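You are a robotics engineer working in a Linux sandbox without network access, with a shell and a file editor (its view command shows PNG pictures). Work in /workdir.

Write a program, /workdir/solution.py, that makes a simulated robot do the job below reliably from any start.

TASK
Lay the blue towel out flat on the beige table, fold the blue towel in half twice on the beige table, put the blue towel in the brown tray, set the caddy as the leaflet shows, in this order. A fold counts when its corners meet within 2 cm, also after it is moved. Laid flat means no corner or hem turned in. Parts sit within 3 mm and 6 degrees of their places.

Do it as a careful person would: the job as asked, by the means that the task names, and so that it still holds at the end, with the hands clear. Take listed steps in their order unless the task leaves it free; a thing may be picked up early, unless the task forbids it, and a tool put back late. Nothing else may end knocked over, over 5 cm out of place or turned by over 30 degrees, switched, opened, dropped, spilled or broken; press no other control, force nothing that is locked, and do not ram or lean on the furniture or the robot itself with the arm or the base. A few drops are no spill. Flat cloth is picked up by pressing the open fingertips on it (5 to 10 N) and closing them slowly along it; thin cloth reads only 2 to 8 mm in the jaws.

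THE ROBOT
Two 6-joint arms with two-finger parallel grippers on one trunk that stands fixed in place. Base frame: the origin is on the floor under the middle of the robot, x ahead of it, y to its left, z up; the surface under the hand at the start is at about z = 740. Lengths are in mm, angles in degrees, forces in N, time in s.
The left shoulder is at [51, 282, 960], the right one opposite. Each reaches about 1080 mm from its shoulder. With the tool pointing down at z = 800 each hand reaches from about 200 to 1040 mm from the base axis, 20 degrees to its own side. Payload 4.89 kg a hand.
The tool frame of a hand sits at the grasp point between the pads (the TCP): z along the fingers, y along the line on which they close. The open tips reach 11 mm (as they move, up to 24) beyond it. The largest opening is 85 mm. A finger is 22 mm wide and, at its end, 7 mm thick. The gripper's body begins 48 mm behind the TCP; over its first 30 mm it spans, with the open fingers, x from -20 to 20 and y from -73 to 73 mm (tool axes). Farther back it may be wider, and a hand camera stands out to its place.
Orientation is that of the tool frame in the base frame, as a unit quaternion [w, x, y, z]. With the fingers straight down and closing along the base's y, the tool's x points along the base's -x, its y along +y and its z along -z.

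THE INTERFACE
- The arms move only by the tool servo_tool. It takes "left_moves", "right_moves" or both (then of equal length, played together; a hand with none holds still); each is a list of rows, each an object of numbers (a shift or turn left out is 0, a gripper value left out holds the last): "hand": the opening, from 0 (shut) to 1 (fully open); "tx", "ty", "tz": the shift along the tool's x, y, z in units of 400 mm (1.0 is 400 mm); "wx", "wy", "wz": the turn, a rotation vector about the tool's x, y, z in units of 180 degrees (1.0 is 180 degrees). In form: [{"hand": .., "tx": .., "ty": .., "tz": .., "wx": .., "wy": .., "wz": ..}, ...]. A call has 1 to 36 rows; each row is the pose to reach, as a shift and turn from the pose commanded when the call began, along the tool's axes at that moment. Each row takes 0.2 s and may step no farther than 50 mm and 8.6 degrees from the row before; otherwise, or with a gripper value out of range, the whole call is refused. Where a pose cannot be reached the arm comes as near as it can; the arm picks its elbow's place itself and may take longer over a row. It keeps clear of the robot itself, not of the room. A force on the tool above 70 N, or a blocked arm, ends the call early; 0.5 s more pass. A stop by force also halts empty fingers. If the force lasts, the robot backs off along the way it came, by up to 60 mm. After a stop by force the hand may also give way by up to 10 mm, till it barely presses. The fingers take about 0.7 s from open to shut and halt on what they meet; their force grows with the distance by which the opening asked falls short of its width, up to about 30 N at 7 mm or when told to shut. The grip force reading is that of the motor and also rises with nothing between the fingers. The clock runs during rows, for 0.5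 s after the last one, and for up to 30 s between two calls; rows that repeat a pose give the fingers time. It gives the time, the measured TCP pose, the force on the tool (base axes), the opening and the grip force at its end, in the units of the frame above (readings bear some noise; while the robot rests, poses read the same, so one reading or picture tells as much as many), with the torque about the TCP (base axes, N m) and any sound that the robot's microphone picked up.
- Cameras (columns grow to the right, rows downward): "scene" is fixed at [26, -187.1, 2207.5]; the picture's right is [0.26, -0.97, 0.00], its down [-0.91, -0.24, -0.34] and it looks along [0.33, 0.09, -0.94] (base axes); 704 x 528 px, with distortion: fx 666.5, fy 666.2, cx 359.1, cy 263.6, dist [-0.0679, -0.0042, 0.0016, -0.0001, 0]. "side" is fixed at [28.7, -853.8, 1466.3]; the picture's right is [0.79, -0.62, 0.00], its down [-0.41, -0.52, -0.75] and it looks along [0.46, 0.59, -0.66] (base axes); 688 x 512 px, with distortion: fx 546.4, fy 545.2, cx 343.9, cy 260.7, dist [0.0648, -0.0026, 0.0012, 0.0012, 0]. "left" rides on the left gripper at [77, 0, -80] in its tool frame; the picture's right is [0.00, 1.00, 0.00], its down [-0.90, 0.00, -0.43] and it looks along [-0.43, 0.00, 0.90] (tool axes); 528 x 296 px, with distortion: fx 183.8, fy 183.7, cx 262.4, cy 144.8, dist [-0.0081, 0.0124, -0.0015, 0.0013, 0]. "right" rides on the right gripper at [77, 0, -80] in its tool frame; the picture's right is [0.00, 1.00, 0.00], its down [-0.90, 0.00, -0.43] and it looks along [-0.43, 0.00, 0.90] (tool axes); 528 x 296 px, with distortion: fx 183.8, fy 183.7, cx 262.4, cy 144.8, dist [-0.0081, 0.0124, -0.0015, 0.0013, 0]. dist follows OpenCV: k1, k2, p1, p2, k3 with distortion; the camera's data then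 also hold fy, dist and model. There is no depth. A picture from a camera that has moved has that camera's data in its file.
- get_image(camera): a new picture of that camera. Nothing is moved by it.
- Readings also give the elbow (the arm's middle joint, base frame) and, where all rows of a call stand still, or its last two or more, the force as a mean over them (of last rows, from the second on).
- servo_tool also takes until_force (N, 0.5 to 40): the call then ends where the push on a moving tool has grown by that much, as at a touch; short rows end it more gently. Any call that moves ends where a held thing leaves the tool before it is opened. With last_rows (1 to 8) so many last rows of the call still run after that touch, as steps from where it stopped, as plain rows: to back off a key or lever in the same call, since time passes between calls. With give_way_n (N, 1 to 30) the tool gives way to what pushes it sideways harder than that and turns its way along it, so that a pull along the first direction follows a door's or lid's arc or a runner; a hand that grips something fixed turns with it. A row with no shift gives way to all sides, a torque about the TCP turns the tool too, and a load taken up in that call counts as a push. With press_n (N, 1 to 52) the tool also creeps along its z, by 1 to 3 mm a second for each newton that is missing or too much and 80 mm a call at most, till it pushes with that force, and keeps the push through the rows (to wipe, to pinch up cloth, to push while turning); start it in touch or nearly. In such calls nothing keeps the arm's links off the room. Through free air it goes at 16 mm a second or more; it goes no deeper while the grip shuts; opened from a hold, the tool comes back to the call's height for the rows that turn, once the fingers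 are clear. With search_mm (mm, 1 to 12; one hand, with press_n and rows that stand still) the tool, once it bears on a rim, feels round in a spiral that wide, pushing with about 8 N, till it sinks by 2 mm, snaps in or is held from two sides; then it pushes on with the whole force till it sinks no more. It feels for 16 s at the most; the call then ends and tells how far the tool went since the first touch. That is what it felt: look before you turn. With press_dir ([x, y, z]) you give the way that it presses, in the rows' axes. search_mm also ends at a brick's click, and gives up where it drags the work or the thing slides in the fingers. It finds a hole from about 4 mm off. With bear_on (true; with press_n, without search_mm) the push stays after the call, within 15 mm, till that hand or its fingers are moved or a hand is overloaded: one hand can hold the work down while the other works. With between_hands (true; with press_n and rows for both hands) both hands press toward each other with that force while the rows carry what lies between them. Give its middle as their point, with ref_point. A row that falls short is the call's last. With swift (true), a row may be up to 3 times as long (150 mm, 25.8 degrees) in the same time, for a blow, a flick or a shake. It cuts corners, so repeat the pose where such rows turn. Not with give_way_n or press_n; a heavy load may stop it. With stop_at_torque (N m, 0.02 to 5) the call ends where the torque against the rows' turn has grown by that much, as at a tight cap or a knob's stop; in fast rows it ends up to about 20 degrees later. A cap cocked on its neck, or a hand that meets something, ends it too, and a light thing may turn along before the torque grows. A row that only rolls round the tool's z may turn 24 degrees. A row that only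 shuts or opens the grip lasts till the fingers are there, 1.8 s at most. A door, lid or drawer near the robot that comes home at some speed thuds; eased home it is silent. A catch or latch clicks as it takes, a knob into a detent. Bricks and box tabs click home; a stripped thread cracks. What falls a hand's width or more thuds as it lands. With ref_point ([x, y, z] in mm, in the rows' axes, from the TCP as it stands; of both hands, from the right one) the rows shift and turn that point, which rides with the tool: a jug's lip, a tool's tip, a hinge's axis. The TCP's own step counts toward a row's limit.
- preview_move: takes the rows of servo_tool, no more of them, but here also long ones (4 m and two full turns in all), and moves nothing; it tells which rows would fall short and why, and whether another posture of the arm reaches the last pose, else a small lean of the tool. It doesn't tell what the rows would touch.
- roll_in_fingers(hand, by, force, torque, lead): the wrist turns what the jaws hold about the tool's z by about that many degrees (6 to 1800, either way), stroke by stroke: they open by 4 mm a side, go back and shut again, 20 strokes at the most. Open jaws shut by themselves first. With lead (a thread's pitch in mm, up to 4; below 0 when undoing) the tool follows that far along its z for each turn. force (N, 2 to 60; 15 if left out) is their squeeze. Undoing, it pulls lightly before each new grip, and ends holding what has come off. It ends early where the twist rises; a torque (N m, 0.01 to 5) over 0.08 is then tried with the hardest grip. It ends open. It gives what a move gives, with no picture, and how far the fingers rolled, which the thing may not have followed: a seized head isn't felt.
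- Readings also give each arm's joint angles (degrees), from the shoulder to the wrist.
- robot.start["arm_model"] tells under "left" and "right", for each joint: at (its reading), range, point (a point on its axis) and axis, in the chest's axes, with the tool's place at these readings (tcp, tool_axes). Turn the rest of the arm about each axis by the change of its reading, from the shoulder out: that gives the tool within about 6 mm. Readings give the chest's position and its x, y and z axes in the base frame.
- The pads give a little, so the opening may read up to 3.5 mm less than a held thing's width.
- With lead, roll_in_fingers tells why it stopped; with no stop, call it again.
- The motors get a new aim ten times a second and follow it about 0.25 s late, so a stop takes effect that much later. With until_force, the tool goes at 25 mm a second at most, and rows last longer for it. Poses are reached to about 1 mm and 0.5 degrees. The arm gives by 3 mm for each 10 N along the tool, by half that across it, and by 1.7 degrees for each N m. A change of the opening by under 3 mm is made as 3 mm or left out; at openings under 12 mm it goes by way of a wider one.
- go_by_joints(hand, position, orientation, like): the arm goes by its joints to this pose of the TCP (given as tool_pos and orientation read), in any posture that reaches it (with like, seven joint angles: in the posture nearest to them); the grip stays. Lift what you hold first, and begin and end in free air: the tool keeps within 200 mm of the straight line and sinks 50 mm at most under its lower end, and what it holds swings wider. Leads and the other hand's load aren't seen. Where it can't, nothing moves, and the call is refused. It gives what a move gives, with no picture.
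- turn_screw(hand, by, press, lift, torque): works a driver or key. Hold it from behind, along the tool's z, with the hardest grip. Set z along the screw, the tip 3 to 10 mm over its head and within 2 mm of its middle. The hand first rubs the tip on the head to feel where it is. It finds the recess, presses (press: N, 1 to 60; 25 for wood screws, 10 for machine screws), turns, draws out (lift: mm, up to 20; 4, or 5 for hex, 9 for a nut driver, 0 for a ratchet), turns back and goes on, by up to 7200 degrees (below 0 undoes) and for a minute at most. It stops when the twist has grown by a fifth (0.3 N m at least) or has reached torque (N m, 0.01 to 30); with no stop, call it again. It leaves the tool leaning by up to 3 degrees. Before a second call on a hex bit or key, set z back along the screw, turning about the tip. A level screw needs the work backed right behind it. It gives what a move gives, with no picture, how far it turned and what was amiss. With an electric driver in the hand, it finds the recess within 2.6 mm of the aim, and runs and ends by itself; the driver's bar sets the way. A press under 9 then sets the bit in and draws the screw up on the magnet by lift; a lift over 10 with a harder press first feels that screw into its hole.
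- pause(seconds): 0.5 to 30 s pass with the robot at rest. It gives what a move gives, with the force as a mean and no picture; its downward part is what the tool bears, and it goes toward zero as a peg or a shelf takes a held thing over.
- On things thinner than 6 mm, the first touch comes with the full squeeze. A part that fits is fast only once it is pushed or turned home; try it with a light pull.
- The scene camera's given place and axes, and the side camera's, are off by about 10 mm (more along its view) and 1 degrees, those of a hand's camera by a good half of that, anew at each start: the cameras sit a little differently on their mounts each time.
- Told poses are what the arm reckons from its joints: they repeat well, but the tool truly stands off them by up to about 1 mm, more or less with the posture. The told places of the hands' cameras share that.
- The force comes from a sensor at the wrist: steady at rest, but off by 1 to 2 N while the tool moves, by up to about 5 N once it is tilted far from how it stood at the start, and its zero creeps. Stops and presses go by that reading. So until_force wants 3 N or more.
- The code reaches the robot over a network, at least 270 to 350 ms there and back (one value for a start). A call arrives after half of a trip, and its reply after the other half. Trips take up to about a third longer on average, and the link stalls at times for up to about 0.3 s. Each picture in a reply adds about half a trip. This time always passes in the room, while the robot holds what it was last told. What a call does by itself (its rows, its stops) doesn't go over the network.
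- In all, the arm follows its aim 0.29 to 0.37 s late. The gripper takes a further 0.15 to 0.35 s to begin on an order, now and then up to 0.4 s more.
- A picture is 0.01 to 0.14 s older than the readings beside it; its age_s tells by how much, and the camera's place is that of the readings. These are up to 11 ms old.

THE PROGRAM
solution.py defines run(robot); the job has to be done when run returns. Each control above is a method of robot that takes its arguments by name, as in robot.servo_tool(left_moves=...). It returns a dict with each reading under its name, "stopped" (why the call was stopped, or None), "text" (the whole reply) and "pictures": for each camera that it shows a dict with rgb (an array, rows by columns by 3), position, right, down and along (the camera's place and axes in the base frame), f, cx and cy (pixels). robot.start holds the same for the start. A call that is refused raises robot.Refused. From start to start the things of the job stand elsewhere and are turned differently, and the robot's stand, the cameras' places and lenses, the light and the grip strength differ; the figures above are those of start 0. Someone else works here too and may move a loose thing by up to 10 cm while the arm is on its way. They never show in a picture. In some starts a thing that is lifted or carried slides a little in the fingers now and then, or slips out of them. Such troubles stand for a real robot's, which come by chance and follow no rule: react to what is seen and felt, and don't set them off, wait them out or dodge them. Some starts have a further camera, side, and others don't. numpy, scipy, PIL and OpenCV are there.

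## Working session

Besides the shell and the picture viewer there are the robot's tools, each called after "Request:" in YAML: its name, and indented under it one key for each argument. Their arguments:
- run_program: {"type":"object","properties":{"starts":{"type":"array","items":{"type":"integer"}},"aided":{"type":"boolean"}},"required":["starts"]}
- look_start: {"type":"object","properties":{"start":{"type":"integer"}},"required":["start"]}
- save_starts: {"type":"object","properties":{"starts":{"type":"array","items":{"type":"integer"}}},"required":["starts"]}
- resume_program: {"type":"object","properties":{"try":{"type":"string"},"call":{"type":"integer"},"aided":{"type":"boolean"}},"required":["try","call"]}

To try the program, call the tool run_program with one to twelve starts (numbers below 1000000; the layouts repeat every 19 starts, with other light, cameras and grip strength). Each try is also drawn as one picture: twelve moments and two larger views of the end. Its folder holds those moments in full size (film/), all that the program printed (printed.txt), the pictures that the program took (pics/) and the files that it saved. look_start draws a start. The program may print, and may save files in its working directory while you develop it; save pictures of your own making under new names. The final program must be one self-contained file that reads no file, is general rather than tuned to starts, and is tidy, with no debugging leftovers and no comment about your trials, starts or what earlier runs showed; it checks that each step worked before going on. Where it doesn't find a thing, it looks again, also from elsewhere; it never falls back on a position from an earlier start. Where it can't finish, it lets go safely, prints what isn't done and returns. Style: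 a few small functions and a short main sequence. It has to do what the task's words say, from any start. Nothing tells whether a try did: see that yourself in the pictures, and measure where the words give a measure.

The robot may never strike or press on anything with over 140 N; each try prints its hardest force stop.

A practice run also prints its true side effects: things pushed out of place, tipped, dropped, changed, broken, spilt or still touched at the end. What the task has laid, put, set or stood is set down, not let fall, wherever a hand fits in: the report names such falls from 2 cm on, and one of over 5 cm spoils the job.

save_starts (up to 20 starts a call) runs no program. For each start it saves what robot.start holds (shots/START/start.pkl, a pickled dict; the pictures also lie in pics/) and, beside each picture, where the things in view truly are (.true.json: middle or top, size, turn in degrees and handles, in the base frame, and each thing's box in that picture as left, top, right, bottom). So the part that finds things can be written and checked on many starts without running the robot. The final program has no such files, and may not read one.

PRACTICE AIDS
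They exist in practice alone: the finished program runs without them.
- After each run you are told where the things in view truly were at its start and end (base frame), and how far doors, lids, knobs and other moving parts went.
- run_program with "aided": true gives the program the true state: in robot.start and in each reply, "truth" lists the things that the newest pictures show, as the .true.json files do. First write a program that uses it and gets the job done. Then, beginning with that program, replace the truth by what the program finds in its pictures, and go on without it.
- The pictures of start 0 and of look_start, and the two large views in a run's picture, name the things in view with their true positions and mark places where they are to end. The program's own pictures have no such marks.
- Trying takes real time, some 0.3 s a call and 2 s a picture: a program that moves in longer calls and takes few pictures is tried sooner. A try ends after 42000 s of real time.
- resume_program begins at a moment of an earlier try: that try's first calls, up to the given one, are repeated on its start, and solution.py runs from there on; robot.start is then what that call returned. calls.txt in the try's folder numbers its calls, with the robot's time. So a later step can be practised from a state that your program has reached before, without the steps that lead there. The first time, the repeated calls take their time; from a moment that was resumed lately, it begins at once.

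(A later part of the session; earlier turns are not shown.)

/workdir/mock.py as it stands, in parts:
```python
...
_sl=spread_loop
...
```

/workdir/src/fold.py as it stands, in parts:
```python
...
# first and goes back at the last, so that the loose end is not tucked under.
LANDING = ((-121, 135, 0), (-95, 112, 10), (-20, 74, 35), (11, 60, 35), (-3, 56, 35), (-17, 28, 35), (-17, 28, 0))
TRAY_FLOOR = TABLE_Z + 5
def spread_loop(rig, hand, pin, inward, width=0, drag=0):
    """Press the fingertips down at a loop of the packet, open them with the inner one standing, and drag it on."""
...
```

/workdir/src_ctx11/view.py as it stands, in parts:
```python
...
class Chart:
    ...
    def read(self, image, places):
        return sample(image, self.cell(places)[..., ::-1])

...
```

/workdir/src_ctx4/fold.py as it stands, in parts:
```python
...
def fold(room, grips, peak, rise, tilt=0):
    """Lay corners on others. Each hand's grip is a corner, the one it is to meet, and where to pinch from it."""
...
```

```bash
cd /workdir && cat exp/r128.py; cat mock.py; cat mkfinal.py; cat mkall.sh; cat src/dev.py; cat rp.py; ls runs | tail -60 | tr '\n' ' '
```

```text
import json
def towel_now(rig):
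    t = rig.state.get("truth")
    t = t.get("things", t) if isinstance(t, dict) else t
    return next((a for a in t or [] if a["name"] == "blue towel"), None)


def note(rig, tag, hand="right", shoot=False):
    if shoot:
        pic = rig.picture(hand)
        _n[0] += 1
        pickle.dump({"pics": {hand: pic}}, open("s%03d_%s.pkl" % (_n[0], tag), "wb"))
    t = towel_now(rig) or {}
    print("NOTE %-9s t=%.1f" % (tag, rig.state["time"]), "tcp", rig.position(hand).round(1), "w %.1f g %.1f" % (rig.width(hand), rig.state[hand + "_grasp_force"]),
          "F", rig.force(hand).round(1), t.get("own_corners"), t.get("top_z"), sorted(c[0] for c in t.get("corners", [])))


def feel(rig, hand, place, way, lean):
    above = leading(hand, place, TRAY_FLOOR + 36, way, lean)
    rig.move({hand: [above]}, speed=100)
    rig.move({hand: [leading(hand, place, TRAY_FLOOR, way, lean)]}, speed=50, until_force=4)
    z = rig.position(hand)[2] - above.pos[2] + 36
    f = rig.force(hand)[2]
    rig.move({hand: [above]}, speed=100)
    return z, f


def run(robot):
    room = Room(robot)
    rig, hand = room.rig, "right"
    room.table, room.zone = np.array([[223., -945.], [933., 345.]]), np.array([437., -302.])
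    room.mounts["right"], room.beige["right"] = np.array(MOUNT), np.array(BEIGE)
    room.poses[TRAY] = np.array(TRAYPOSE)
    rig.aim[hand] = rig.aim[hand]._replace(width=0.0)
    note(rig, "shut", shoot=True)
    aside0 = along(rig.aim[hand].yaw)
    inward = across(aside0)
    start = rig.aim[hand].pos[:2] + inward * 15
    way = along(wrap(room.poses[TRAY][2], 180))
    turn = wrap(heading(-way) - heading(inward))
    aside = along(heading(aside0) + turn)
    lane = room.poses[TRAY][:2] + aside * (PIN[1] - STRIP_WIDTH / 2)
    haul(rig, {hand: [*(upright(start + inward * run, z) for run, z in ((10, 850), (45, 945))),
                      upright(lane + way * LANDING[0][0], 945, rig.aim[hand].yaw + turn)]}, hold=4)
    note(rig, "hung")
    path = [fingertip_at(hand, at(lane + way * run, TRAY_FLOOR + z), way, 0, way * lean) for run, z, lean in LANDING]
    haul(rig, {hand: path[:4]}, speed=90, hold=3)
    note(rig, "over")
    haul(rig, {hand: path[4:]}, speed=50, hold=1)
    note(rig, "low")
    spread_loop(rig, hand, lane + way * LANDING[-1][0], -way, drag=32)
    note(rig, "lifted")


MOUNT, BEIGE, TRAYPOSE = [1.133, -4.02, -12.405, -0.529, 0.08, -0.362], [0.055, -0.235], [418.66, -679.73, 0.45]
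# kinematic mock: checks rows, renders a rectangle of towel whose size follows the stage
import os,sys,pickle,copy as cp,numpy as np,cv2
os.makedirs('/tmp/mock',exist_ok=True); os.chdir('/tmp/mock')
out=sys.stdout
exec(open('/workdir/solution.py').read())
TRUE = {"mug": "tooth mug", "bud jar": "bud jar", "jar lid": "jar lid", "soap dish": "guest soap dish", "soap": "pink guest soap", "caddy": "basin caddy", "tray": "towel tray"}
K=int(sys.argv[1]); S=pickle.load(open(f'/workdir/shots/{K}/start.pkl','rb')); T=pickle.load(open('/workdir/truth.pkl','rb'))[K]
class Mock:
    class Refused(Exception): pass
    def __init__(s): s.start=S; s.st={k:cp.deepcopy(v) for k,v in S.items() if k!='pictures'}; s.st['stopped']=None; s.rect=None; s.n=0; s.thick=5
    def R(s,h): return Rotation.from_quat(np.roll(s.st[h+'_orientation'],-1))
    def servo_tool(s,left_moves=None,right_moves=None,**o):
        if left_moves and right_moves: assert len(left_moves)==len(right_moves)
        s.st['stopped']=None
        for h,rows in (('left',left_moves),('right',right_moves)):
            if not rows: continue
            assert 1<=len(rows)<=36
            p,r=np.zeros(3),Rotation.identity(); P,R=np.array(s.st[h+'_tool_pos']),s.R(h)
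            for w in rows:
                q,t=np.array([w['tx'],w['ty'],w['tz']])*400,Rotation.from_rotvec(np.array([w['wx'],w['wy'],w['wz']])*np.pi)
                assert size(q-p)<=50 and np.degrees((r.inv()*t).magnitude())<=8.6,('row',q-p,np.degrees((r.inv()*t).magnitude())); p,r=q,t
                z=(R*r).as_matrix()[:,2]; pos=P+R.apply(p); lean=unit(z[:2])*np.degrees(np.arccos(min(1,-z[2])))
                if distance(h,pos-242*z)<272: print('NEAR',h,pos.round(),lean.round(),file=out)
                if 'until_force' in o and pos[2]<(768 if robot.thick<70 else 760): s.st['stopped']='force on the tool changed'; break
            s.st[h+'_tool_pos']=P+R.apply(p); s.st[h+'_orientation']=np.roll((R*r).as_quat(),1); s.st[h+'_gripper_width']=max(w['hand']*85,s.thick); s.st[h+'_grasp_force']=25
            s.st['time']+=0.2*len(rows)/(1+bool(left_moves and right_moves))
        s.st['time']+=0.8
        return dict(s.st,text='')
    def get_image(s,camera):
        p=dict(S['pictures'][camera])
        if camera in HANDS:
            R=s.R(camera); p.update(position=s.st[camera+'_tool_pos']+R.apply([77,0,-80]),right=R.apply([0,1,0]),down=R.apply([-0.902,0,-0.431]),along=R.apply([-0.431,0,0.902]))
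            v=View(p,np.zeros(2)); H,W=p['rgb'].shape[:2]; xy=v.on_level(np.indices((W,H)).T.reshape(-1,2),745).reshape(H,W,2)
            im=np.zeros((H,W,3))+(200,180,140)
            im[(np.abs(xy-room.poses[TRAY][:2])<(160,115)).all(-1)]=(130,95,65)
            im[(np.abs(xy-s.rect[0])<np.array(s.rect[1])/2).all(-1)]=(60,115,180); p['rgb']=(im+np.random.randn(H,W,3)).astype(np.uint8)
        s.st['time']+=0.5
        return dict(s.st,pictures={camera:p})
robot=Mock(); room=Room(robot); tc=np.array(T['towel tray']['centre'][:2])+(160,380)
room.table=np.array([tc-(355,645),tc+(355,645)])
for sh in (CADDY,TRAY,*PARTS):
    t=T[TRUE[sh.name]]; room.poses[sh]=np.array([*t['centre'][:2],t['yaw']+90*(sh is TRAY)])
room.zone=Z=towel_zone(room)
for k,sh in enumerate(PARTS): room.poses[sh]=np.array([Z[0],Z[1]+420+40*k,0])
robot.rect=(Z,(270,454))
_lay=lay_edges
def lay_edges(rig,spots,z,lean):
    _lay(rig,spots,z,lean); h=[*spots][-1]; place,way=spots[h]
    if z<757: robot.rect=(Z-(67,0),(136,454))
    elif z>777: robot.rect=(room.poses[TRAY][:2],(235,136))
_sw=turn_over
def turn_over(room,turns,edge,lean):
    t=[*turns.values()][0]
    robot.rect=(Z-(67,0),(136,454)) if edge is HEM else (t.corner+t.aside*68-t.way*115,(136,230))
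    return _sw(room,turns,edge,lean)
_sl=spread_loop
def spread_loop(rig,hand,pin,side):
    width=rig.width(hand)>20
    print('spread',hand,(pin-room.poses[TRAY][:2]).round(),side.round(2),rig.width(hand),'from',(rig.aim[hand].pos-at(room.poses[TRAY],0)).round(),file=out)
    _sl(rig,hand,pin,side); print('   to',(rig.aim[hand].pos-at(room.poses[TRAY],0)).round(),file=out); robot.rect=(room.poses[TRAY][:2]+(-8,0),(236 if width else 222,136)); robot.thick=5
_gp=grip_packet
def grip_packet(*a):
    robot.thick=17; return _gp(*a)
room.locate=lambda hand,shape,yaw,z=900:(room.look_from(hand,room.poses[shape],z,yaw),room.poses[shape])[1]
exec(open('/workdir/'+sys.argv[2]).read())
print('t',robot.st['time'],file=out)
import re,sys,py_compile
out=sys.argv[1] if len(sys.argv)>1 else 'solution.py'
text=''.join(open('/workdir/src/%s.py'%f).read() for f in 'base view shapes room parts cloth towel fold main'.split())
drop=re.compile(r'\s*(say\(|peek\(|print\("[A-Z]{2,}|spot\.share =|mount_error\.info =)')
open(out,'w').write(''.join(l for l in text.splitlines(True) if not drop.match(l)))
py_compile.compile(out,doraise=True)
#!/bin/bash
cd /workdir && ./mk.sh src/base.py src/view.py src/shapes.py src/room.py src/parts.py src/cloth.py src/towel.py $(ls src/fold.py 2>/dev/null) src/dev.py "$@"


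import pickle, sys, time as _time
sys.stdout = open("log.txt", "w", buffering=1)
np.set_printoptions(precision=1, suppress=True)
TRUE = {"mug": "tooth mug", "bud jar": "bud jar", "jar lid": "jar lid", "soap dish": "guest soap dish", "soap": "pink guest soap", "caddy": "basin caddy", "tray": "towel tray"}
_n = [0]
def truth(rig, name="blue towel"):
    t = rig.state.get("truth")
    if isinstance(t, dict):
        t = t.get("things", t)
    for a in t or []:
        if a["name"] == name:
            return {k: v for k, v in a.items() if k in ("centre", "yaw", "tilt", "foot_top_z", "own_corners", "lies_open")}
def say(rig, tag, hands=HANDS):
    print(tag, "t=%.1f" % rig.state["time"], "stop:", rig.state["stopped"] and rig.state["stopped"][:60], *["| %s %s F %s w %.1f g %.1f" % (h[0], rig.state[h + "_tool_pos"], rig.state[h + "_contact_force"], rig.width(h), rig.state[h + "_grasp_force"]) for h in hands])
_look = Room.look
def _l(self, hand):
    view = _look(self, hand)
    _n[0] += 1
    f = sys._getframe(1)
    while f.f_code.co_name in ("look_from", "overviews", "<listcomp>", "<genexpr>"):
        f = f.f_back
    tag = f.f_code.co_name.replace("_", "")
    st = {k: v for k, v in self.rig.state.items() if k not in ("pictures", "arm_model")}
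    pickle.dump({"pics": {hand: self.rig.state["pictures"][hand]}, "state": st, "mount": self.mounts[hand], "beige": view.beige, "zone": self.zone, "table": self.table,
                 "poses": {s.name: (p, self.feet[s]) for s, p in self.poses.items()}}, open("s%03d_%s.pkl" % (_n[0], tag), "wb"))
    print("LOOK", _n[0], tag, hand, "t=%.1f" % st["time"], *([corners_now(self.rig)] if tag in ("seetowel", "layfromtip", "putintray") else []))
    return view
Room.look = _l
_settle = Rig.settle
def _s(self, goals, pressed):
    why = _settle(self, goals, pressed)
    if why and "force on the tool changed" not in why:
        print("WHY t=%.1f" % self.state["time"], why, {h: (g.pos.round(), round(float(g.yaw)), g.lean.round(), self.position(h), self.state[h + "_joint angles"]) for h, g in goals.items()})
    return why
Rig.settle = _s
_init = Trouble.__init__
def _t(self, *a):
    print("TROUBLE", *a)
    _init(self, *a)
Trouble.__init__ = _t
def corners_now(rig):
    t = truth(rig)
    return t and (" ".join("(%d,%d,%d)" % tuple(c) for c in t.get("own_corners", [])), t.get("lies_open"))
def peek(rig, tag, cam=None):
    return
    cam = cam or ("side" if "side" in rig.robot.start["pictures"] else "scene")
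    pic = rig.picture(cam)
    _n[0] += 1
    st = {k: v for k, v in rig.state.items() if k not in ("pictures", "arm_model")}
    pickle.dump({"pics": {cam: pic}, "state": st}, open("s%03d_%s.pkl" % (_n[0], tag), "wb"))
    print("PEEK", _n[0], tag, cam, "t=%.1f" % st["time"], corners_now(rig))
_rng = np.random.default_rng()
def variant(tag, *choices):
    c = FORCED.get(tag, choices[_rng.integers(len(choices))])
    print("VARIANT", tag, c)
    return c
FORCED = {}
from labc import *
import os,types
for f in ('towel','fold'): exec(open('/workdir/src/%s.py'%f).read())
def names(run): return [os.path.basename(f)[:-4] for f in sorted(glob.glob(f'/workdir/runs/{run}/pics/*.png'),key=lambda f:int(os.path.basename(f).split('_')[0])) if not os.path.basename(f).startswith('000')]
def pic(run,name):
    if not isinstance(name,str): name=next(n for n in names(run) if int(n.split('_')[0])==name)
    p=json.load(open(f'/workdir/runs/{run}/pics/{name}.json')); p['rgb']=cv2.imread(f'/workdir/runs/{run}/pics/{name}.png')[...,::-1].copy(); p['cam']=name.split('_')[1]; return p
def tcp(p):
    X=np.array(p['right']); Z=np.array(p['along'])*0.902-np.array(p['down'])*0.431; x=-np.array(p['along'])*0.431-np.array(p['down'])*0.902
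    return np.array(p['position'])-77*x+80*Z, heading(-x)
def setup(run):
    f=f'/workdir/runs/{run}/setup.pkl'
    if os.path.exists(f): return pickle.load(open(f,'rb'))
    k=int(run.split('start')[1])%19; o={}
    for hand,sh,tag in (('right',TRAY,'tray'),('left',CADDY,'caddy')):
        ns=[n for n in names(run) if n.endswith(hand)][:6]; b=table_tint(pic(run,ns[0])['rgb'])
        vs=[View(pic(run,n),b,85) for n in ns]; tc=np.array(TR[k]['towel tray']['centre'][:2])+(160,380)
        g=np.array([*(tc+(-160,-380)),0.]) if sh is TRAY else np.array([*(tc+(-40,365)),90.])
        o[hand]=(b,mount_error(vs[1:],sh,spot(vs[:1],sh,g,100,least=0)))
    o['table']=np.array([tc-(355,645),tc+(355,645)]); pickle.dump(o,open(f,'wb')); return o
def view(run,name,jaws=85):
    p=pic(run,name); b,m=setup(run)[p['cam']]; v=View(p,b,jaws).mounted(m); v.tcp,v.yaw=tcp(p); return v
def calls(run): return [(int(w[0]),float(w[1]),w[3]) for w in (l.split() for l in open(f'/workdir/runs/{run}/calls.txt')) if w[0].isdigit()]
029_start79 029_start80 029_start81 029_start83 029_start84 029_start86 029_start87 029_start88 029_start94 030_start101 030_start103 030_start104 030_start107 030_start108 030_start109 030_start110 030_start111 030_start112 030_start113 030_start96 030_start99 034_start114 034_start115 034_start116 034_start117 034_start118 034_start119 034_start120 034_start121 034_start122 034_start123 034_start124 034_start125 035_start126 035_start127 035_start128 035_start129 035_start130 035_start131 035_start132 035_start133 035_start134 035_start135 035_start136 035_start137 036_start3002 036_start3003 036_start3004 036_start3005 036_start3008 036_start3010 036_start3014 036_start3015 036_start3016 036_start3017 036_start3018 036_start3019 037_start128 038_start128 039_start128 
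```

```bash
cd /workdir && for r in 037 038 039; do echo == $r; cat runs/${r}_start128/log.txt | cut -c1-330; done; cat an19.py | head -40
```

```text
== 037
NOTE shut      t=371.9 tcp [ 348.1 -410.4  789. ] w 16.4 g 38.8 F [-0.4  0.4 -0.5] [[308.0, -448.0, 768.0], [290.0, -441.0, 753.0], [293.0, -445.0, 748.0], [291.0, -440.0, 743.0]] 807.0
NOTE hung      t=378.2 tcp [ 296.9 -694.8  945.9] w 15.2 g 34.1 F [-0.2  0.1 -0.2] [[332.0, -735.0, 922.0], [319.0, -755.0, 903.0], [317.0, -752.0, 886.0], [296.0, -751.0, 871.0]] 961.0
NOTE over      t=382.2 tcp [ 412.7 -693.   819.2] w 14.8 g 31.6 F [-2.5 -1.1  0.5] [[455.0, -734.0, 814.0], [454.0, -752.0, 786.0], [457.0, -751.0, 769.0], [435.0, -748.0, 748.0]] 835.0
NOTE low       t=385.1 tcp [ 402.6 -694.6  797.7] w 14.4 g 30.2 F [0.4 0.  3.2] [[441.0, -730.0, 774.0], [431.0, -755.0, 759.0], [440.0, -754.0, 752.0], [414.0, -750.0, 748.0]] 810.0
pressed 771.4 t=386.5 stop: stopped in row 3 (right hand): the force on the tool changed | r [402.3, -694.5, 795.1] F [0.0, 0.3, 2.9] w 14.4 g 29.0
NOTE lifted    t=394.2 tcp [ 475.  -692.7  842.9] w 85.0 g 0.0 F [-0.9 -0.6 -0.4] [[501.0, -748.0, 767.0], [509.0, -751.0, 754.0], [512.0, -748.0, 749.0], [472.0, -747.0, 748.0]] 781.0
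LOOK 2 seetowel right t=398.3 ('(501,-748,767) (509,-751,754) (512,-748,749) (472,-747,748)', 0.25)
LOOK 3 seetowel right t=400.6 ('(501,-748,767) (509,-751,754) (512,-748,749) (472,-747,748)', 0.25)
OBLONG? [147.2 243.1] 0.926 [[279.0, -749.0], [290.0, -605.0], [515.0, -755.0], [523.0, -613.0]]
LOOK 4 layercorners right t=405.5
LAYERS 5 right seen [[498.7, -746.5], [511.1, -749.4], [508.4, -752.5]] in [[-1.0, 0.023], [0.06, 0.998]] ('(501,-748,767) (509,-751,754) (512,-748,749) (472,-747,748)', 0.25)
GAP2 right 12.8 ('(501,-748,767) (509,-751,754) (512,-748,749) (472,-747,748)', 0.25)
NOTE seen      t=405.5 tcp [ 509.9 -687.3  834.6] w 85.0 g 0.0 F [-0.7 -0.7  0.6] [[501.0, -748.0, 767.0], [509.0, -751.0, 754.0], [512.0, -748.0, 749.0], [472.0, -747.0, 748.0]] 781.0
FEEL depth 16 at [ 500.5 -728.5] z 10.5 f 1.5 ('(501,-750,765) (508,-753,752) (512,-748,748) (472,-747,748)', 0.25)
FEEL depth 22 at [ 494.5 -728.4] z 12.6 f 2.9 ('(502,-750,763) (508,-753,752) (512,-749,748) (472,-747,748)', 0.25)
FEEL depth 28 at [ 488.5 -728.3] z 14.7 f 2.4 ('(503,-751,763) (508,-754,752) (512,-749,748) (471,-748,748)', 0.25)
FEEL depth 34 at [ 482.5 -728.1] z 16.2 f 2.4 ('(503,-751,764) (509,-753,753) (512,-749,748) (471,-748,748)', 0.25)
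FEEL depth 10 at [ 506.5 -728.7] z 9.5 f 2.7 ('(504,-751,763) (510,-753,753) (512,-749,748) (471,-748,748)', 0.25)
FEEL depth 45 at [ 471.5 -727.9] z 16.6 f 3.3 ('(506,-751,764) (512,-753,753) (514,-749,748) (472,-748,748)', 0.25)
FEEL depth 60 at [ 456.6 -727.5] z 16.4 f 2.5 ('(506,-752,764) (512,-753,753) (514,-749,748) (472,-748,748)', 0.25)
FEEL depth 150 at [ 366.6 -725.4] z 14.5 f 2.4 ('(504,-753,764) (511,-753,753) (513,-749,748) (472,-748,748)', 0.25)
NOTE end       t=451.3 tcp [ 414.4 -753.1  990.2] w 85.0 g 0.0 F [-0.2 -0.4 -0.7] [[504.0, -753.0, 764.0], [511.0, -753.0, 753.0], [513.0, -749.0, 748.0], [472.0, -748.0, 748.0]] 781.0
== 038
NOTE shut      t=371.9 tcp [ 348.1 -410.4  789. ] w 16.4 g 38.8 F [-0.4  0.4 -0.5] [[308.0, -448.0, 768.0], [290.0, -441.0, 753.0], [293.0, -445.0, 748.0], [291.0, -440.0, 743.0]] 807.0 [290.0, 292.0, 421.0, 431.0]
NOTE hung      t=378.2 tcp [ 297.  -695.1  946.1] w 15.2 g 34.1 F [-0.3 -0.1 -0.2] [[332.0, -736.0, 922.0], [320.0, -755.0, 903.0], [318.0, -752.0, 886.0], [296.0, -752.0, 871.0]] 961.0 [246.0, 264.0, 320.0, 337.0]
NOTE over      t=382.4 tcp [ 432.8 -693.2  835. ] w 14.8 g 31.6 F [-3.  -1.1  0.1] [[475.0, -735.0, 829.0], [474.0, -753.0, 801.0], [478.0, -751.0, 785.0], [464.0, -748.0, 762.0]] 851.0 [336.0, 339.0, 478.0, 488.0]
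NOTE back      t=384.7 tcp [ 388.5 -695.5  796.9] w 15.2 g 33.5 F [ 1.1 -1.3 11.5] [[432.0, -732.0, 802.0], [442.0, -750.0, 792.0], [450.0, -751.0, 783.0], [455.0, -752.0, 762.0]] 812.0 [332.0, 336.0, 455.0, 470.0]
NOTE low       t=386.9 tcp [ 402.7 -695.7  802.6] w 14.8 g 32.1 F [ 4.8 -1.4 18. ] [[440.0, -731.0, 792.0], [444.0, -747.0, 786.0], [451.0, -750.0, 780.0], [456.0, -751.0, 762.0]] 812.0 [330.0, 335.0, 456.0, 469.0]
pressed 777.7 t=388.1 stop: stopped in row 2 (right hand): the force on the tool changed | r [403.1, -695.9, 804.6] F [1.8, 0.7, 10.6] w 14.4 g 30.6
NOTE lifted    t=395.8 tcp [ 476.  -693.6  852.7] w 85.0 g 0.1 F [-0.1  0.6 -0.1] [[513.0, -745.0, 768.0], [527.0, -746.0, 759.0], [534.0, -744.0, 754.0], [539.0, -741.0, 748.0]] 796.0 [327.0, 332.0, 530.0, 539.0]
== 039
NOTE shut      t=371.9 tcp [ 348.1 -410.4  789. ] w 16.4 g 38.8 F [-0.4  0.4 -0.5] [[308.0, -448.0, 768.0], [290.0, -441.0, 753.0], [293.0, -445.0, 748.0], [291.0, -440.0, 743.0]] 807.0 [290.0, 292.0, 421.0, 431.0]
NOTE hung      t=378.2 tcp [ 297.5 -694.4  945.2] w 15.2 g 34.1 F [-0.6  0.5 -0.9] [[332.0, -735.0, 921.0], [320.0, -754.0, 902.0], [318.0, -751.0, 885.0], [297.0, -751.0, 871.0]] 960.0 [245.0, 264.0, 320.0, 337.0]
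NOTE over      t=382.1 tcp [ 416.  -693.9  825. ] w 14.8 g 31.5 F [-3.5 -0.6  0. ] [[458.0, -735.0, 820.0], [457.0, -753.0, 792.0], [461.0, -752.0, 775.0], [446.0, -748.0, 751.0]] 841.0 [311.0, 316.0, 461.0, 472.0]
NOTE low       t=385.5 tcp [ 402.8 -695.4  802.2] w 14.4 g 29.9 F [ 2.2  0.1 11.1] [[442.0, -729.0, 785.0], [443.0, -751.0, 775.0], [447.0, -751.0, 766.0], [449.0, -750.0, 748.0]] 816.0 [311.0, 316.0, 449.0, 457.0]
pressed 776.0 t=386.8 stop: stopped in row 2 (right hand): the force on the tool changed | r [403.5, -696.1, 802.2] F [1.2, 0.1, 8.4] w 14.4 g 30.1
NOTE lifted    t=394.3 tcp [ 475.  -693.2  850.2] w 85.0 g 0.1 F [-1.  -0.4 -0.5] [[503.0, -740.0, 770.0], [511.0, -750.0, 759.0], [516.0, -748.0, 754.0], [524.0, -739.0, 748.0]] 795.0 [302.0, 307.0, 507.0, 524.0]
from lab import *
import sys,re
def things(st):
    t=st.get('truth'); t=t.get('things',t) if isinstance(t,dict) else t
    return {a['name']:a for a in t or []}
R=[]
for d in sorted(sum((glob.glob(g) for g in sys.argv[1:]),[])):
    on=False; k=0
    for l in open(d+'/log.txt'):
        w=l.split()
        if not w: continue
        if w[0]=='ROUND': k=0
        if w[0]=='CARRY' and w[1][0]=='(': name=re.search(r'\(.*?\)',l)[0].replace(' ',''); on=True; order=None; ws={}; sp={}; k+=1; sh={}
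        if on and (w[0]=='PEEK' and w[2] in('shut','hung','over','low','opened') or w[0]=='LOOK' and w[2] in('seetowel','grippacket')):
            s=pickle.load(open(glob.glob(d+'/s%03d_*'%int(w[1]))[0],'rb')); st=s['state']; t=things(st).get('blue towel')
            if not t: continue
            hand=list(s['pics'])[0]; own=np.array(t['own_corners'])
            if order is None: order=np.argsort(own[:,2])
            o=own[:,:2]; ws[w[2]]=st.get(hand+'_gripper_width',0); sp[w[2]]=np.linalg.norm(o[:,None]-o,axis=-1).max(); sh[w[2]]=(o[order,0]-o[order[1:],0].mean()).round(); sh[w[2]+'z']=own[order,2]
            if w[2]=='seetowel':
                on=False
                R.append((ws.get('low',0),'%s#%d %-11s w shut %.1f hung %.1f over %.1f low %.1f drop %.1f | spread %2.0f -> low %2.0f -> %2.0f | low %s z %s | end %s'%(d[5:8]+d[14:],k,name,*[ws.get(q,0) for q in('shut','hung','over','low')],ws.get('shut',0)-ws.get('low',0),sp.get('grippacket',0),sp.get('low',0),sp['seetowel'],sh.get('low'),sh.get('lowz'),sh['seetowel'])))
for _,l in sorted(R): print(l)
```

```bash
cd /workdir && ls runs/035_start130 && cat runs/035_start130/printed.txt | cut -c1-300 | head; cat an12.py | head -40; python3 an12.py 'runs/035_*' 2>&1 | cut -c1-250 | head -40
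```

```text
calls.txt
film
film.png
pics
printed.txt
setup.pkl
solution.py
The job is done.
from rp import *
import rp; rp.corners_now=lambda r:''
import io,contextlib
def tray_views(run):
    ns=names(run); out=[]
    for i,n in enumerate(ns):
        if n.endswith('right') and abs(tcp(pic(run,n))[0][2]-835)<3: out.append((ns[i-1],n))
    return out
def measure(run,a,b,layers=5):
    tb=setup(run)['table']; va,vb=view(run,a),view(run,b)
    room=types.SimpleNamespace(zone=tb.mean(0)-(160,0),table=tb,look_from=lambda *a:vb,rig=None)
    A=Cloth(room,va,740+3*layers+1); cs=A.corners()
    cand=[(size(cs[j]+w[1]*68+w[0]*8-vb.tcp[:2])+abs(wrap(heading(w[1])-vb.yaw)),j,w) for j in np.ndindex(2,2) for w in (sides_from(cs,*j),sides_from(cs,*j)[::-1])]
    _,idx,ways=min(cand,key=lambda c:c[0])
    with contextlib.redirect_stdout(io.StringIO()): seen=layer_corners(room,'right',cs[idx],*ways,layers)
    return va,vb,A,cs[idx],ways,seen
if __name__=='__main__':
  for k in range(126,138):
    run='035_start%d'%k
    for a,b in tray_views(run):
        va,vb,A,c,ways,seen=measure(run,a,b)
        print(k,b,A.box()[1].round(),'fill %.3f notch %.1f gap %.1f'%(A.fill(),A.notch(),spatial.distance.pdist(seen).max()),seen.round().tolist())
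126 663_right [148. 234.] fill 0.938 notch 5.1 gap 9.0 [[871.0, -593.0], [880.0, -595.0], [876.0, -598.0]]
127 262_right [153. 237.] fill 0.910 notch 7.1 gap 8.4 [[818.0, -546.0], [823.0, -552.0], [821.0, -554.0]]
128 231_right [154. 236.] fill 0.905 notch 6.8 gap 9.2 [[510.0, -745.0], [519.0, -745.0], [512.0, -751.0]]
129 246_right [150. 229.] fill 0.905 notch 6.6 gap 12.9 [[561.0, -578.0], [568.0, -585.0], [565.0, -590.0]]
130 515_right [149. 228.] fill 0.926 notch 6.3 gap 10.5 [[565.0, -590.0], [572.0, -598.0], [569.0, -600.0]]
130 526_right [151. 229.] fill 0.925 notch 7.0 gap 9.5 [[572.0, -590.0], [574.0, -598.0], [571.0, -600.0]]
131 403_right [151. 233.] fill 0.910 notch 8.4 gap 16.6 [[883.0, -486.0], [886.0, -498.0], [882.0, -503.0]]
132 631_right [152. 234.] fill 0.914 notch 5.7 gap 6.2 [[583.0, -381.0], [589.0, -380.0], [588.0, -382.0]]
133 572_right [149. 234.] fill 0.925 notch 6.9 gap 13.4 [[594.0, -592.0], [607.0, -594.0], [605.0, -596.0]]
134 220_right [150. 230.] fill 0.909 notch 6.6 gap 9.3 [[855.0, -493.0], [861.0, -499.0], [859.0, -501.0]]
135 220_right [151. 225.] fill 0.920 notch 6.4 gap 15.4 [[559.0, -634.0], [574.0, -634.0], [573.0, -637.0]]
135 232_right [149. 239.] fill 0.930 notch 6.6 gap 17.0 [[568.0, -632.0], [585.0, -632.0], [583.0, -635.0]]
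136 244_right [146. 230.] fill 0.964 notch 4.0 gap 12.0 [[727.0, -644.0], [734.0, -653.0], [732.0, -655.0]]
137 344_right [149. 235.] fill 0.915 notch 11.1 gap 12.1 [[607.0, -25.0], [618.0, -30.0], [616.0, -27.0]]
```

```bash
cd /workdir && timeout 300 python3 an19.py 'runs/029_*' 'runs/030_*' | cut -c1-220; cat an20.py | head -30
```

```text
02976#4 (35,0,0)    w shut 14.8 hung 14.5 over 13.2 low 11.2 drop 3.6 | spread 17 -> low 60 -> 94 | low [-42. -21.  17.   3.] z [749. 748. 754. 779.] | end [-68. -48.  24.  23.]
030103#1 (0)         w shut 20.0 hung 15.6 over 14.7 low 14.3 drop 5.7 | spread  9 -> low 16 -> 31 | low [ 9.  7. -5. -3.] z [750. 770. 771. 779.] | end [-22.   9.  -2.  -8.]
030110#1 (0)         w shut 16.5 hung 15.6 over 15.2 low 14.3 drop 2.2 | spread 14 -> low 16 -> 12 | low [12.  4. -1. -4.] z [748. 756. 762. 773.] | end [ 7.  4.  0. -5.]
02978#1 (35,0,0)    w shut 16.0 hung 15.2 over 14.8 low 14.4 drop 1.6 | spread 12 -> low 39 -> 38 | low [-37.   0.   2.  -2.] z [747. 752. 758. 778.] | end [-34.  -1.   4.  -2.]
02987#1 (50,0,0)    w shut 16.3 hung 16.0 over 15.2 low 14.4 drop 1.9 | spread 11 -> low 21 -> 18 | low [-17.   4.  -1.  -3.] z [748. 761. 767. 771.] | end [-12.   6.   0.  -6.]
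030103#1 (0)         w shut 16.7 hung 16.1 over 15.2 low 14.7 drop 2.0 | spread 11 -> low 22 -> 22 | low [17.  6. -1. -5.] z [755. 758. 765. 772.] | end [16.  5.  0. -5.]
03096#1 (0)         w shut 16.5 hung 15.6 over 15.2 low 14.7 drop 1.8 | spread 15 -> low 11 ->  9 | low [-0.  4.  3. -6.] z [769. 774. 782. 793.] | end [-4.  2.  3. -6.]
030104#1 (0)         w shut 16.8 hung 15.6 over 15.1 low 14.8 drop 2.0 | spread 18 -> low  8 -> 10 | low [ 6.  2.  1. -2.] z [768. 774. 781. 786.] | end [ 3.  2.  3. -6.]
030108#1 (0)         w shut 16.1 hung 15.6 over 15.1 low 14.9 drop 1.2 | spread 17 -> low  9 -> 17 | low [-1.  3.  2. -6.] z [750. 754. 769. 778.] | end [ 1.  7.  2. -9.]
030113#1 (0)         w shut 16.9 hung 15.8 over 15.5 low 15.1 drop 1.8 | spread  9 -> low 12 -> 12 | low [ 2.  7. -2. -4.] z [748. 751. 759. 765.] | end [ 2.  7. -1. -5.]
02987#1 (35,15,0)   w shut 17.3 hung 16.3 over 16.0 low 15.2 drop 2.1 | spread 19 -> low 27 -> 13 | low [-3. -2. -1.  4.] z [749. 755. 760. 787.] | end [-4. -1.  6. -6.]
030112#1 (0)         w shut 19.9 hung 18.5 over 16.4 low 15.5 drop 4.4 | spread 17 -> low 23 -> 16 | low [-1. -0. -0.  1.] z [748. 757. 760. 783.] | end [ 3.  4.  5. -9.]
02981#1 (35,15,0)   w shut 17.2 hung 16.4 over 16.0 low 15.6 drop 1.6 | spread 17 -> low 10 -> 13 | low [-4.  3.  0. -3.] z [759. 757. 771. 782.] | end [-6.  5.  1. -7.]
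02986#1 (35,15,0)   w shut 17.3 hung 16.7 over 16.0 low 15.6 drop 1.7 | spread 13 -> low 12 -> 10 | low [ 8.  4. -3. -1.] z [752. 757. 763. 771.] | end [ 6.  3. -3.  1.]
030111#1 (0)         w shut 17.2 hung 16.4 over 16.0 low 15.6 drop 1.6 | spread 11 -> low 15 -> 10 | low [ 0. -1.  0.  1.] z [748. 756. 763. 773.] | end [ 2.  2.  3. -6.]
03099#1 (0)         w shut 17.3 hung 16.3 over 16.0 low 15.6 drop 1.7 | spread 12 -> low 10 -> 12 | low [-4.  3.  3. -7.] z [762. 769. 782. 788.] | end [-2.  4.  2. -7.]
02980#1 (0,25,30)   w shut 16.4 hung 16.0 over 16.0 low 16.0 drop 0.4 | spread  9 -> low 22 -> 11 | low [-2.  0. -5.  4.] z [751. 756. 762. 776.] | end [-1.  5.  1. -6.]
030103#1 (0)         w shut 17.6 hung 16.7 over 16.5 low 16.1 drop 1.5 | spread 14 -> low 15 -> 16 | low [10.  4. -3. -0.] z [748. 753. 759. 770.] | end [-3. -0. -4.  5.]
02977#1 (0,25,30)   w shut 17.2 hung 16.3 over 16.3 low 16.3 drop 0.9 | spread 22 -> low 11 -> 17 | low [-6. -1.  2. -2.] z [755. 757. 771. 786.] | end [ 2.  6.  3. -8.]
02988#1 (0,25,30)   w shut 16.6 hung 16.3 over 16.3 low 16.3 drop 0.3 | spread 21 -> low  8 -> 18 | low [-6.  0.  2. -3.] z [759. 763. 769. 782.] | end [-2.  4.  4. -9.]
030103#1 (0)         w shut 18.0 hung 17.2 over 16.7 low 16.5 drop 1.5 | spread  9 -> low  9 -> 10 | low [ 6.  1.  2. -3.] z [748. 750. 756. 769.] | end [ 5.  1.  4. -5.]
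030103#1 (0)         w shut 18.0 hung 17.6 over 16.7 low 16.5 drop 1.5 | spread  8 -> low 11 ->  8 | low [ 3.  0. -2.  1.] z [748. 754. 760. 769.] | end [ 3.  3.  2. -4.]
030103#1 (0)         w shut 20.0 hung 17.2 over 16.7 low 16.5 drop 3.5 | spread  9 -> low 13 -> 16 | low [ 2. -0. -0.  1.] z [748. 753. 759. 774.] | end [ 7.  5.  4. -8.]
03096#1 (0)         w shut 17.6 hung 16.7 over 16.5 low 16.5 drop 1.1 | spread 19 -> low 12 -> 16 | low [ 7.  4.  2. -5.] z [756. 766. 776. 787.] | end [ 3.  5.  2. -7.]
030101#1 (0)         w shut 18.2 hung 17.6 over 17.3 low 16.6 drop 1.6 | spread  9 -> low 12 -> 13 | low [ 2.  1.  5. -6.] z [748. 753. 763. 769.] | end [ 4.  3.  3. -6.]
02979#1 (20,30,0)   w shut 18.0 hung 17.2 over 16.8 low 16.8 drop 1.2 | spread 14 -> low 20 -> 11 | low [ 3. -5. -1.  6.] z [748. 752. 755. 781.] | end [ 4. -3.  4. -1.]
02980#1 (0,25,30)   w shut 17.2 hung 16.8 over 16.8 low 16.8 drop 0.4 | spread 14 -> low 25 -> 56 | low [-15.   2.  -8.   7.] z [749. 748. 757. 770.] | end [-54.   1.  -3.   1.]
02994#1 (20,30,0)   w shut 18.5 hung 17.2 over 17.2 low 16.8 drop 1.7 | spread 16 -> low  8 -> 11 | low [-1.  2.  3. -4.] z [748. 753. 763. 781.] | end [-2.  2.  5. -6.]
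030109#1 (0)         w shut 18.5 hung 17.6 over 17.2 low 16.8 drop 1.7 | spread 11 -> low  9 -> 11 | low [-0.  3.  1. -3.] z [748. 752. 758. 771.] | end [ 0.  3.  4. -7.]
030107#1 (0)         w shut 18.4 hung 18.0 over 17.3 low 16.9 drop 1.5 | spread 10 -> low  8 -> 14 | low [ 2.  0.  1. -1.] z [748. 753. 760. 771.] | end [ 5.  4.  4. -8.]
02976#1 (35,15,20)  w shut 18.8 hung 18.5 over 17.5 low 17.2 drop 1.6 | spread  9 -> low 18 -> 12 | low [ 2. -2. -1.  3.] z [748. 753. 759. 774.] | end [ 2.  1.  4. -6.]
02983#1 (35,15,0)   w shut 18.5 hung 17.6 over 17.6 low 17.2 drop 1.3 | spread 16 -> low 23 -> 17 | low [-9. -2.  2. -1.] z [762. 763. 767. 784.] | end [-8. -0.  6. -5.]
02987#2 (35,15,20)  w shut 17.9 hung 17.9 over 17.6 low 17.3 drop 0.6 | spread 13 -> low 13 -> 12 | low [-2. -3.  2.  2.] z [755. 764. 766. 775.] | end [-1. -1.  4. -2.]
02983#2 (20,30,0)   w shut 17.9 hung 17.9 over 17.6 low 17.6 drop 0.3 | spread 17 -> low 23 -> 46 | low [-9. -4.  2.  2.] z [752. 760. 761. 781.] | end [-24. -15.  -7.  21.]
02987#2 (0,25,30)   w shut 17.9 hung 17.9 over 17.9 low 17.6 drop 0.3 | spread 18 -> low  8 -> 63 | low [-0. -1.  3. -1.] z [748. 756. 768. 779.] | end [-19. -27.  -8.  35.]
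02988#2 (0,25,0)    w shut 17.6 hung 17.6 over 17.6 low 17.6 drop 0.0 | spread 18 -> low  9 -> 73 | low [-6. -4.  2.  1.] z [760. 762. 768. 781.] | end [-35. -28.  -9.  38.]
02977#2 (20,30,0)   w shut 17.9 hung 17.9 over 17.9 low 17.7 drop 0.2 | spread 17 -> low 11 -> 16 | low [-5. -3. -2.  6.] z [748. 753. 759. 776.] | end [ 3.  6.  2. -9.]
02976#2 (0,25,0)    w shut 19.2 hung 19.2 over 19.2 low 18.8 drop 0.4 | spread 12 -> low 19 -> 10 | low [-2. -6.  2.  3.] z [748. 759. 762. 774.] | end [ 0. -2.  5. -3.]
02979#2 (35,15,0)   w shut 19.2 hung 19.2 over 18.8 low 18.8 drop 0.4 | spread 11 -> low 16 -> 23 | low [-2. -6.  1.  6.] z [749. 766. 764. 783.] | end [-3. -9. -2. 12.]
02994#3 (50,0,0)    w shut 20.1 hung 20.1 over 19.1 low 18.8 drop 1.3 | spread 14 -> low 12 -> 18 | low [-8. -4.  4. -1.] z [748. 752. 762. 780.] | end [  5.   6.   6. -12.]
02994#5 (35,15,0)   w shut 20.8 hung 20.8 over 20.1 low 18.8 drop 2.0 | spread 15 -> low 19 -> 14 | low [-11.  -7.   2.   6.] z [749. 754. 761. 779.] | end [ 2.  3.  5. -9.]
02977#0 (35,15,20)  w shut 19.1 hung 19.1 over 18.9 low 18.9 drop 0.2 | spread 16 -> low 17 -> 16 | low [-10.  -6.  -0.   7.] z [751. 755. 764. 773.] | end [-11.  -5.   0.   5.]
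02994#2 (35,0,0)    w shut 20.1 hung 19.5 over 19.1 low 19.1 drop 1.0 | spread 11 -> low  9 -> 14 | low [-5. -3.  4. -2.] z [748. 753. 758. 775.] | end [ 2.  3.  5. -9.]
02994#4 (35,15,20)  w shut 20.1 hung 20.1 over 19.5 low 19.1 drop 1.0 | spread 18 -> low 14 -> 15 | low [-8. -4.  5. -2.] z [748. 754. 763. 781.] | end [-1.  3.  6. -9.]
02979#3 (50,0,0)    w shut 23.2 hung 22.8 over 21.2 low 19.2 drop 4.0 | spread 23 -> low 24 -> 19 | low [ 1. -7. 11. -3.] z [748. 753. 755. 780.] | end [-1. -8. 11. -3.]
02981#0 (35,0,0)    w shut 20.0 hung 20.0 over 19.6 low 19.6 drop 0.4 | spread 13 -> low 12 -> 10 | low [-8. -2.  1.  2.] z [748. 748. 756. 770.] | end [-5.  1.  2. -3.]
02986#0 (0,25,30)   w shut 19.9 hung 19.9 over 19.9 low 19.6 drop 0.3 | spread 10 -> low 13 -> 15 | low [-2. -0. -1.  2.] z [749. 754. 761. 764.] | end [-5. -1. -3.  5.]
02979#5 (35,15,20)  w shut 25.2 hung 24.8 over 22.0 low 20.0 drop 5.2 | spread 20 -> low 42 -> 46 | low [-22.   5. -24.  18.] z [747. 748. 750. 762.] | end [-26.   6. -26.  19.]
02994#6 (0,25,30)   w shut 20.1 hung 20.1 over 20.1 low 20.1 drop 0.0 | spread 14 -> low 16 -> 15 | low [-12.  -5.   1.   3.] z [753. 757. 762. 784.] | end [-2.  2.  6. -9.]
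02979#4 (35,0,0)    w shut 21.2 hung 21.2 over 21.2 low 20.4 drop 0.8 | spread 19 -> low 27 -> 20 | low [-12. -11.   2.   9.] z [748. 760. 752. 774.] | end [-11. -11.   5.   6.]
02994#7 (0,25,0)    w shut 21.4 hung 20.8 over 20.8 low 20.8 drop 0.6 | spread 15 -> low 12 -> 16 | low [-9. -3.  3.  0.] z [750. 757. 762. 783.] | end [  0.   3.   6. -10.]
02976#3 (35,15,0)   w shut 22.0 hung 21.5 over 21.2 low 21.2 drop 0.8 | spread 10 -> low  9 -> 17 | low [-5. -2.  4. -2.] z [752. 766. 770. 778.] | end [-7. -7.  1.  6.]
02994#8 (20,30,0)   w shut 24.1 hung 23.8 over 23.1 low 22.1 drop 2.0 | spread 16 -> low 21 -> 10 | low [-11.  -6.   0.   5.] z [754. 760. 764. 781.] | end [-5.  0.  5. -5.]
02994#9 (35,0,0)    w shut 24.4 hung 24.1 over 23.8 low 22.8 drop 1.6 | spread 10 -> low 12 -> 13 | low [-8. -4.  4.  0.] z [748. 759. 764. 779.] | end [-2.  2.  6. -7.]
from lab import *
import sys,re
def things(st):
    t=st.get('truth'); t=t.get('things',t) if isinstance(t,dict) else t
    return {a['name']:a for a in t or []}
R=[]
for d in sorted(sum((glob.glob(g) for g in sys.argv[1:]),[])):
    on=False; k=0; tr=np.array(TR[int(d.split('start')[1])%19]['towel tray']['centre'][:2])
    for l in open(d+'/log.txt'):
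        w=l.split()
        if not w: continue
        if w[0]=='ROUND': k=0
        if w[0]=='CARRY' and w[1][0]=='(': name=re.search(r'\(.*?\)',l)[0].replace(' ',''); on=True; order=None; k+=1; line=''
        if on and (w[0]=='PEEK' and w[2] in('shut','hung','over','low','opened') or w[0]=='LOOK' and w[2] in('seetowel','grippacket')):
            s=pickle.load(open(glob.glob(d+'/s%03d_*'%int(w[1]))[0],'rb')); st=s['state']; t=things(st).get('blue towel')
            if not t: continue
            hand=list(s['pics'])[0]; own=np.array(t['own_corners'])
            if order is None: order=np.argsort(own[:,2])
            if w[2] in('over','low'):
                q=Rotation.from_quat(np.roll(st[hand+'_orientation'],-1)).as_matrix()[:,2]; tip=np.array(st[hand+'_tool_pos'])+24*q
                fold=np.sort(np.array(t['corners'])[:,0])[:2].mean()
                line+=' | %s tip %3.0f,%2.0f l%2.0f fold %4.0f bot %3.0f,%3.0f F %4.1f'%(w[2][:2],tip[0]-tr[0],tip[2]-745,np.degrees(np.arcsin(q[0])),fold-tr[0],own[order[0],0]-tip[0],own[order[0],2]-tip[2],st[hand+'_contact_force'][2])
            if w[2]=='seetowel':
                on=False; o=own[:,:2]
                R.append((name,k,'%s#%d %-10s'%(d[14:],k,name)+line+' | end %s top %d'%((o[order,0]-o[:,0].mean()).round(),t['top_z'])))
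for *_,l in sorted(R): print(l)
```

```bash
cd /workdir && timeout 300 python3 an20.py 'runs/030_*' | cut -c1-220; sed -n '178,196p' runs/035_start128/calls.txt | cut -c1-300
```

```text
101#1 (0)        | ov tip   9,55 l35 fold  -96 bot  24,-37 F -1.4 | lo tip -16,28 l 0 fold -127 bot  33,-25 F -0.2 | end [ 3.  2.  2. -7.] top 777
103#1 (0)        | ov tip   9,54 l34 fold  -99 bot  31,-34 F  0.2 | lo tip -14,28 l 1 fold -124 bot  37,-25 F  1.0 | end [ 2.  2.  1. -5.] top 776
103#1 (0)        | ov tip   9,54 l35 fold -100 bot  17,-41 F  0.4 | lo tip -15,29 l 1 fold -126 bot  30,-26 F  0.4 | end [  5.   3.   2. -10.] top 796
103#1 (0)        | ov tip   9,55 l35 fold -104 bot  26,-50 F  0.5 | lo tip -15,28 l 0 fold -132 bot  45,-25 F  1.3 | end [-2.  0. -4.  6.] top 806
103#1 (0)        | ov tip  10,54 l34 fold -106 bot  36,-40 F  0.1 | lo tip -14,29 l 1 fold -128 bot  42,-26 F  1.2 | end [ 4. -0.  3. -6.] top 778
103#1 (0)        | ov tip  10,55 l35 fold -102 bot  23,-50 F  0.4 | lo tip -15,30 l 1 fold -126 bot  51,-20 F  3.1 | end [12.  1. -4. -9.] top 788
103#1 (0)        | ov tip  11,55 l35 fold -106 bot  21,-51 F  0.4 | lo tip -15,30 l 1 fold -128 bot  46,-25 F  2.9 | end [-16.  15.   4.  -2.] top 786
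104#1 (0)        | ov tip   8,54 l35 fold -104 bot  39,-18 F -1.1 | lo tip -15,31 l 1 fold -114 bot  42, -8 F  4.5 | end [ 2.  2.  2. -6.] top 783
107#1 (0)        | ov tip   9,56 l35 fold -104 bot  22,-40 F -0.5 | lo tip -16,28 l 1 fold -127 bot  34,-25 F  1.6 | end [ 4.  3.  3. -9.] top 792
108#1 (0)        | ov tip   9,55 l35 fold -107 bot  33,-27 F  0.7 | lo tip -14,30 l 1 fold -120 bot  36,-25 F  5.0 | end [ 1.  7.  2. -9.] top 787
109#1 (0)        | ov tip  10,55 l35 fold -102 bot  24,-38 F -3.0 | lo tip -17,27 l 1 fold -131 bot  38,-24 F  0.8 | end [ 0.  3.  4. -7.] top 777
110#1 (0)        | ov tip   9,55 l35 fold -102 bot  32,-49 F  0.2 | lo tip -16,28 l 0 fold -130 bot  52,-25 F  1.3 | end [ 6.  2. -2. -6.] top 794
111#1 (0)        | ov tip   9,55 l35 fold -103 bot  20,-40 F  0.0 | lo tip -16,28 l 1 fold -132 bot  34,-25 F  0.9 | end [ 2.  2.  3. -6.] top 777
112#1 (0)        | ov tip   9,55 l35 fold -100 bot  40,-25 F  0.7 | lo tip -17,29 l-0 fold -128 bot  36,-26 F  1.5 | end [  2.   3.   4. -10.] top 800
113#1 (0)        | ov tip   9,55 l33 fold  -98 bot  33,-40 F -0.1 | lo tip -15,28 l-0 fold -128 bot  41,-25 F  0.0 | end [ 1.  6. -2. -6.] top 785
96#1 (0)        | ov tip   9,54 l34 fold -103 bot  28,-28 F  0.4 | lo tip -12,32 l 1 fold -110 bot  42, -8 F  6.6 | end [-3.  3.  4. -5.] top 803
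96#1 (0)        | ov tip   9,54 l35 fold  -96 bot  41,-30 F  0.6 | lo tip -13,32 l 1 fold  -98 bot  48,-21 F  8.4 | end [ 2.  4.  1. -8.] top 796
99#1 (0)        | ov tip   7,55 l35 fold -106 bot  23,-28 F -0.4 | lo tip -16,31 l 1 fold -110 bot  37,-14 F  5.9 | end [-1.  5.  3. -6.] top 794
178 362.2 s servo_tool
179 362.5 s get_image
180 364.7 s servo_tool
181 367.2 s servo_tool
182 370.6 s servo_tool
183 371.9 s servo_tool
184 377.7 s servo_tool
185 381.7 s servo_tool
186 384.6 s servo_tool
187 386.1 s servo_tool
188 389.6 s servo_tool
189 391.8 s servo_tool
190 393.7 s servo_tool
191 397.9 s servo_tool
192 398.2 s get_image
193 402.7 s servo_tool
194 403.0 s get_image
195 407.6 s servo_tool
196 409.9 s servo_tool
```

```bash
cd /workdir && python3 - <<'E'
import re
s=open('src/fold.py').read()
s=s.replace("LANDING = ((-121, 135, 0), (-95, 112, 10), (-20, 74, 35), (11, 60, 35), (-3, 56, 35), (-17, 28, 35), (-17, 28, 0))","LANDING = ((-121, 135, 0), (-95, 112, 10), (-20, 74, 35), (7, 60, 35), (-17, 28, 35), (-17, 28, 0))")
open('src/fold.py','w').write(s)
m=open('mock.py').read()
m=m.replace("""def spread_loop(rig,hand,pin,side):
    width=rig.width(hand)>20
""","""def spread_loop(rig,hand,pin,side,width=0,drag=0):
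""").replace("_sl(rig,hand,pin,side);","_sl(rig,hand,pin,side,width,drag);")
open('mock.py','w').write(m)
E
grep -n LANDING src/fold.py | head -2; ./mkall.sh exp/r128.py
```

```text
199:LANDING = ((-121, 135, 0), (-95, 112, 10), (-20, 74, 35), (7, 60, 35), (-17, 28, 35), (-17, 28, 0))
237:                      upright(lane + way * LANDING[0][0], 945, rig.aim[hand].yaw + turn)]}, hold=4)
1598 /workdir/solution.py
```

Request:
resume_program:
  try: "035_start128"
  call: 183
  aided: true

```text
start 128: the program ran to its end; ended at 395 s after 8 calls; force stops 0; side effects: none; picture: runs/040_start128/film.png
truly, at the start (base frame, mm): blue towel middle [446.0, -318.0, 760.0], its own corners [[369.0, -328.0, 743.0], [498.0, -412.0, 745.0], [545.0, -172.0, 744.0], [328.0, -320.0, 765.0]], 32% lying open; beige table top [578.0, -300.0, 740.0], turned -90.0 degrees; brown tray top [418.0, -680.0, 745.0], turned -90.0 degrees; tooth mug middle [456.0, -132.0, 784.0], turned 65.0 degrees; bud jar middle [361.0, -165.0, 775.0], turned -38.0 degrees; jar lid middle [401.0, 221.0, 754.0], turned -89.0 degrees; guest soap dish middle [316.0, -16.0, 751.0], turned 12.0 degrees; pink guest soap middle [302.0, 219.0, 752.0], turned 94.0 degrees; basin caddy middle [538.0, 65.0, 749.0], turned -90.0 degrees; towel tray middle [418.0, -680.0, 757.0], turned -90.0 degrees; leaflet middle [796.0, -169.0, 873.0], turned -85.0 degrees
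truly, at the end (base frame, mm): blue towel middle [413.0, -688.0, 759.0], its own corners [[512.0, -747.0, 766.0], [515.0, -746.0, 759.0], [523.0, -742.0, 755.0], [530.0, -726.0, 748.0]], 24% lying open; beige table top [578.0, -300.0, 740.0], turned -90.0 degrees; brown tray top [418.0, -680.0, 745.0], turned -90.0 degrees; tooth mug middle [412.0, 95.0, 784.0], turned 65.0 degrees; bud jar middle [311.0, 90.0, 775.0], turned -38.0 degrees; jar lid middle [401.0, 221.0, 754.0], turned -89.0 degrees; guest soap dish middle [486.0, 275.0, 751.0], turned 15.0 degrees; pink guest soap middle [302.0, 219.0, 752.0], turned 94.0 degrees; towel tray middle [418.0, -680.0, 757.0], turned -90.0 degrees; basin caddy middle [538.0, 65.0, 749.0], turned -90.0 degrees
```

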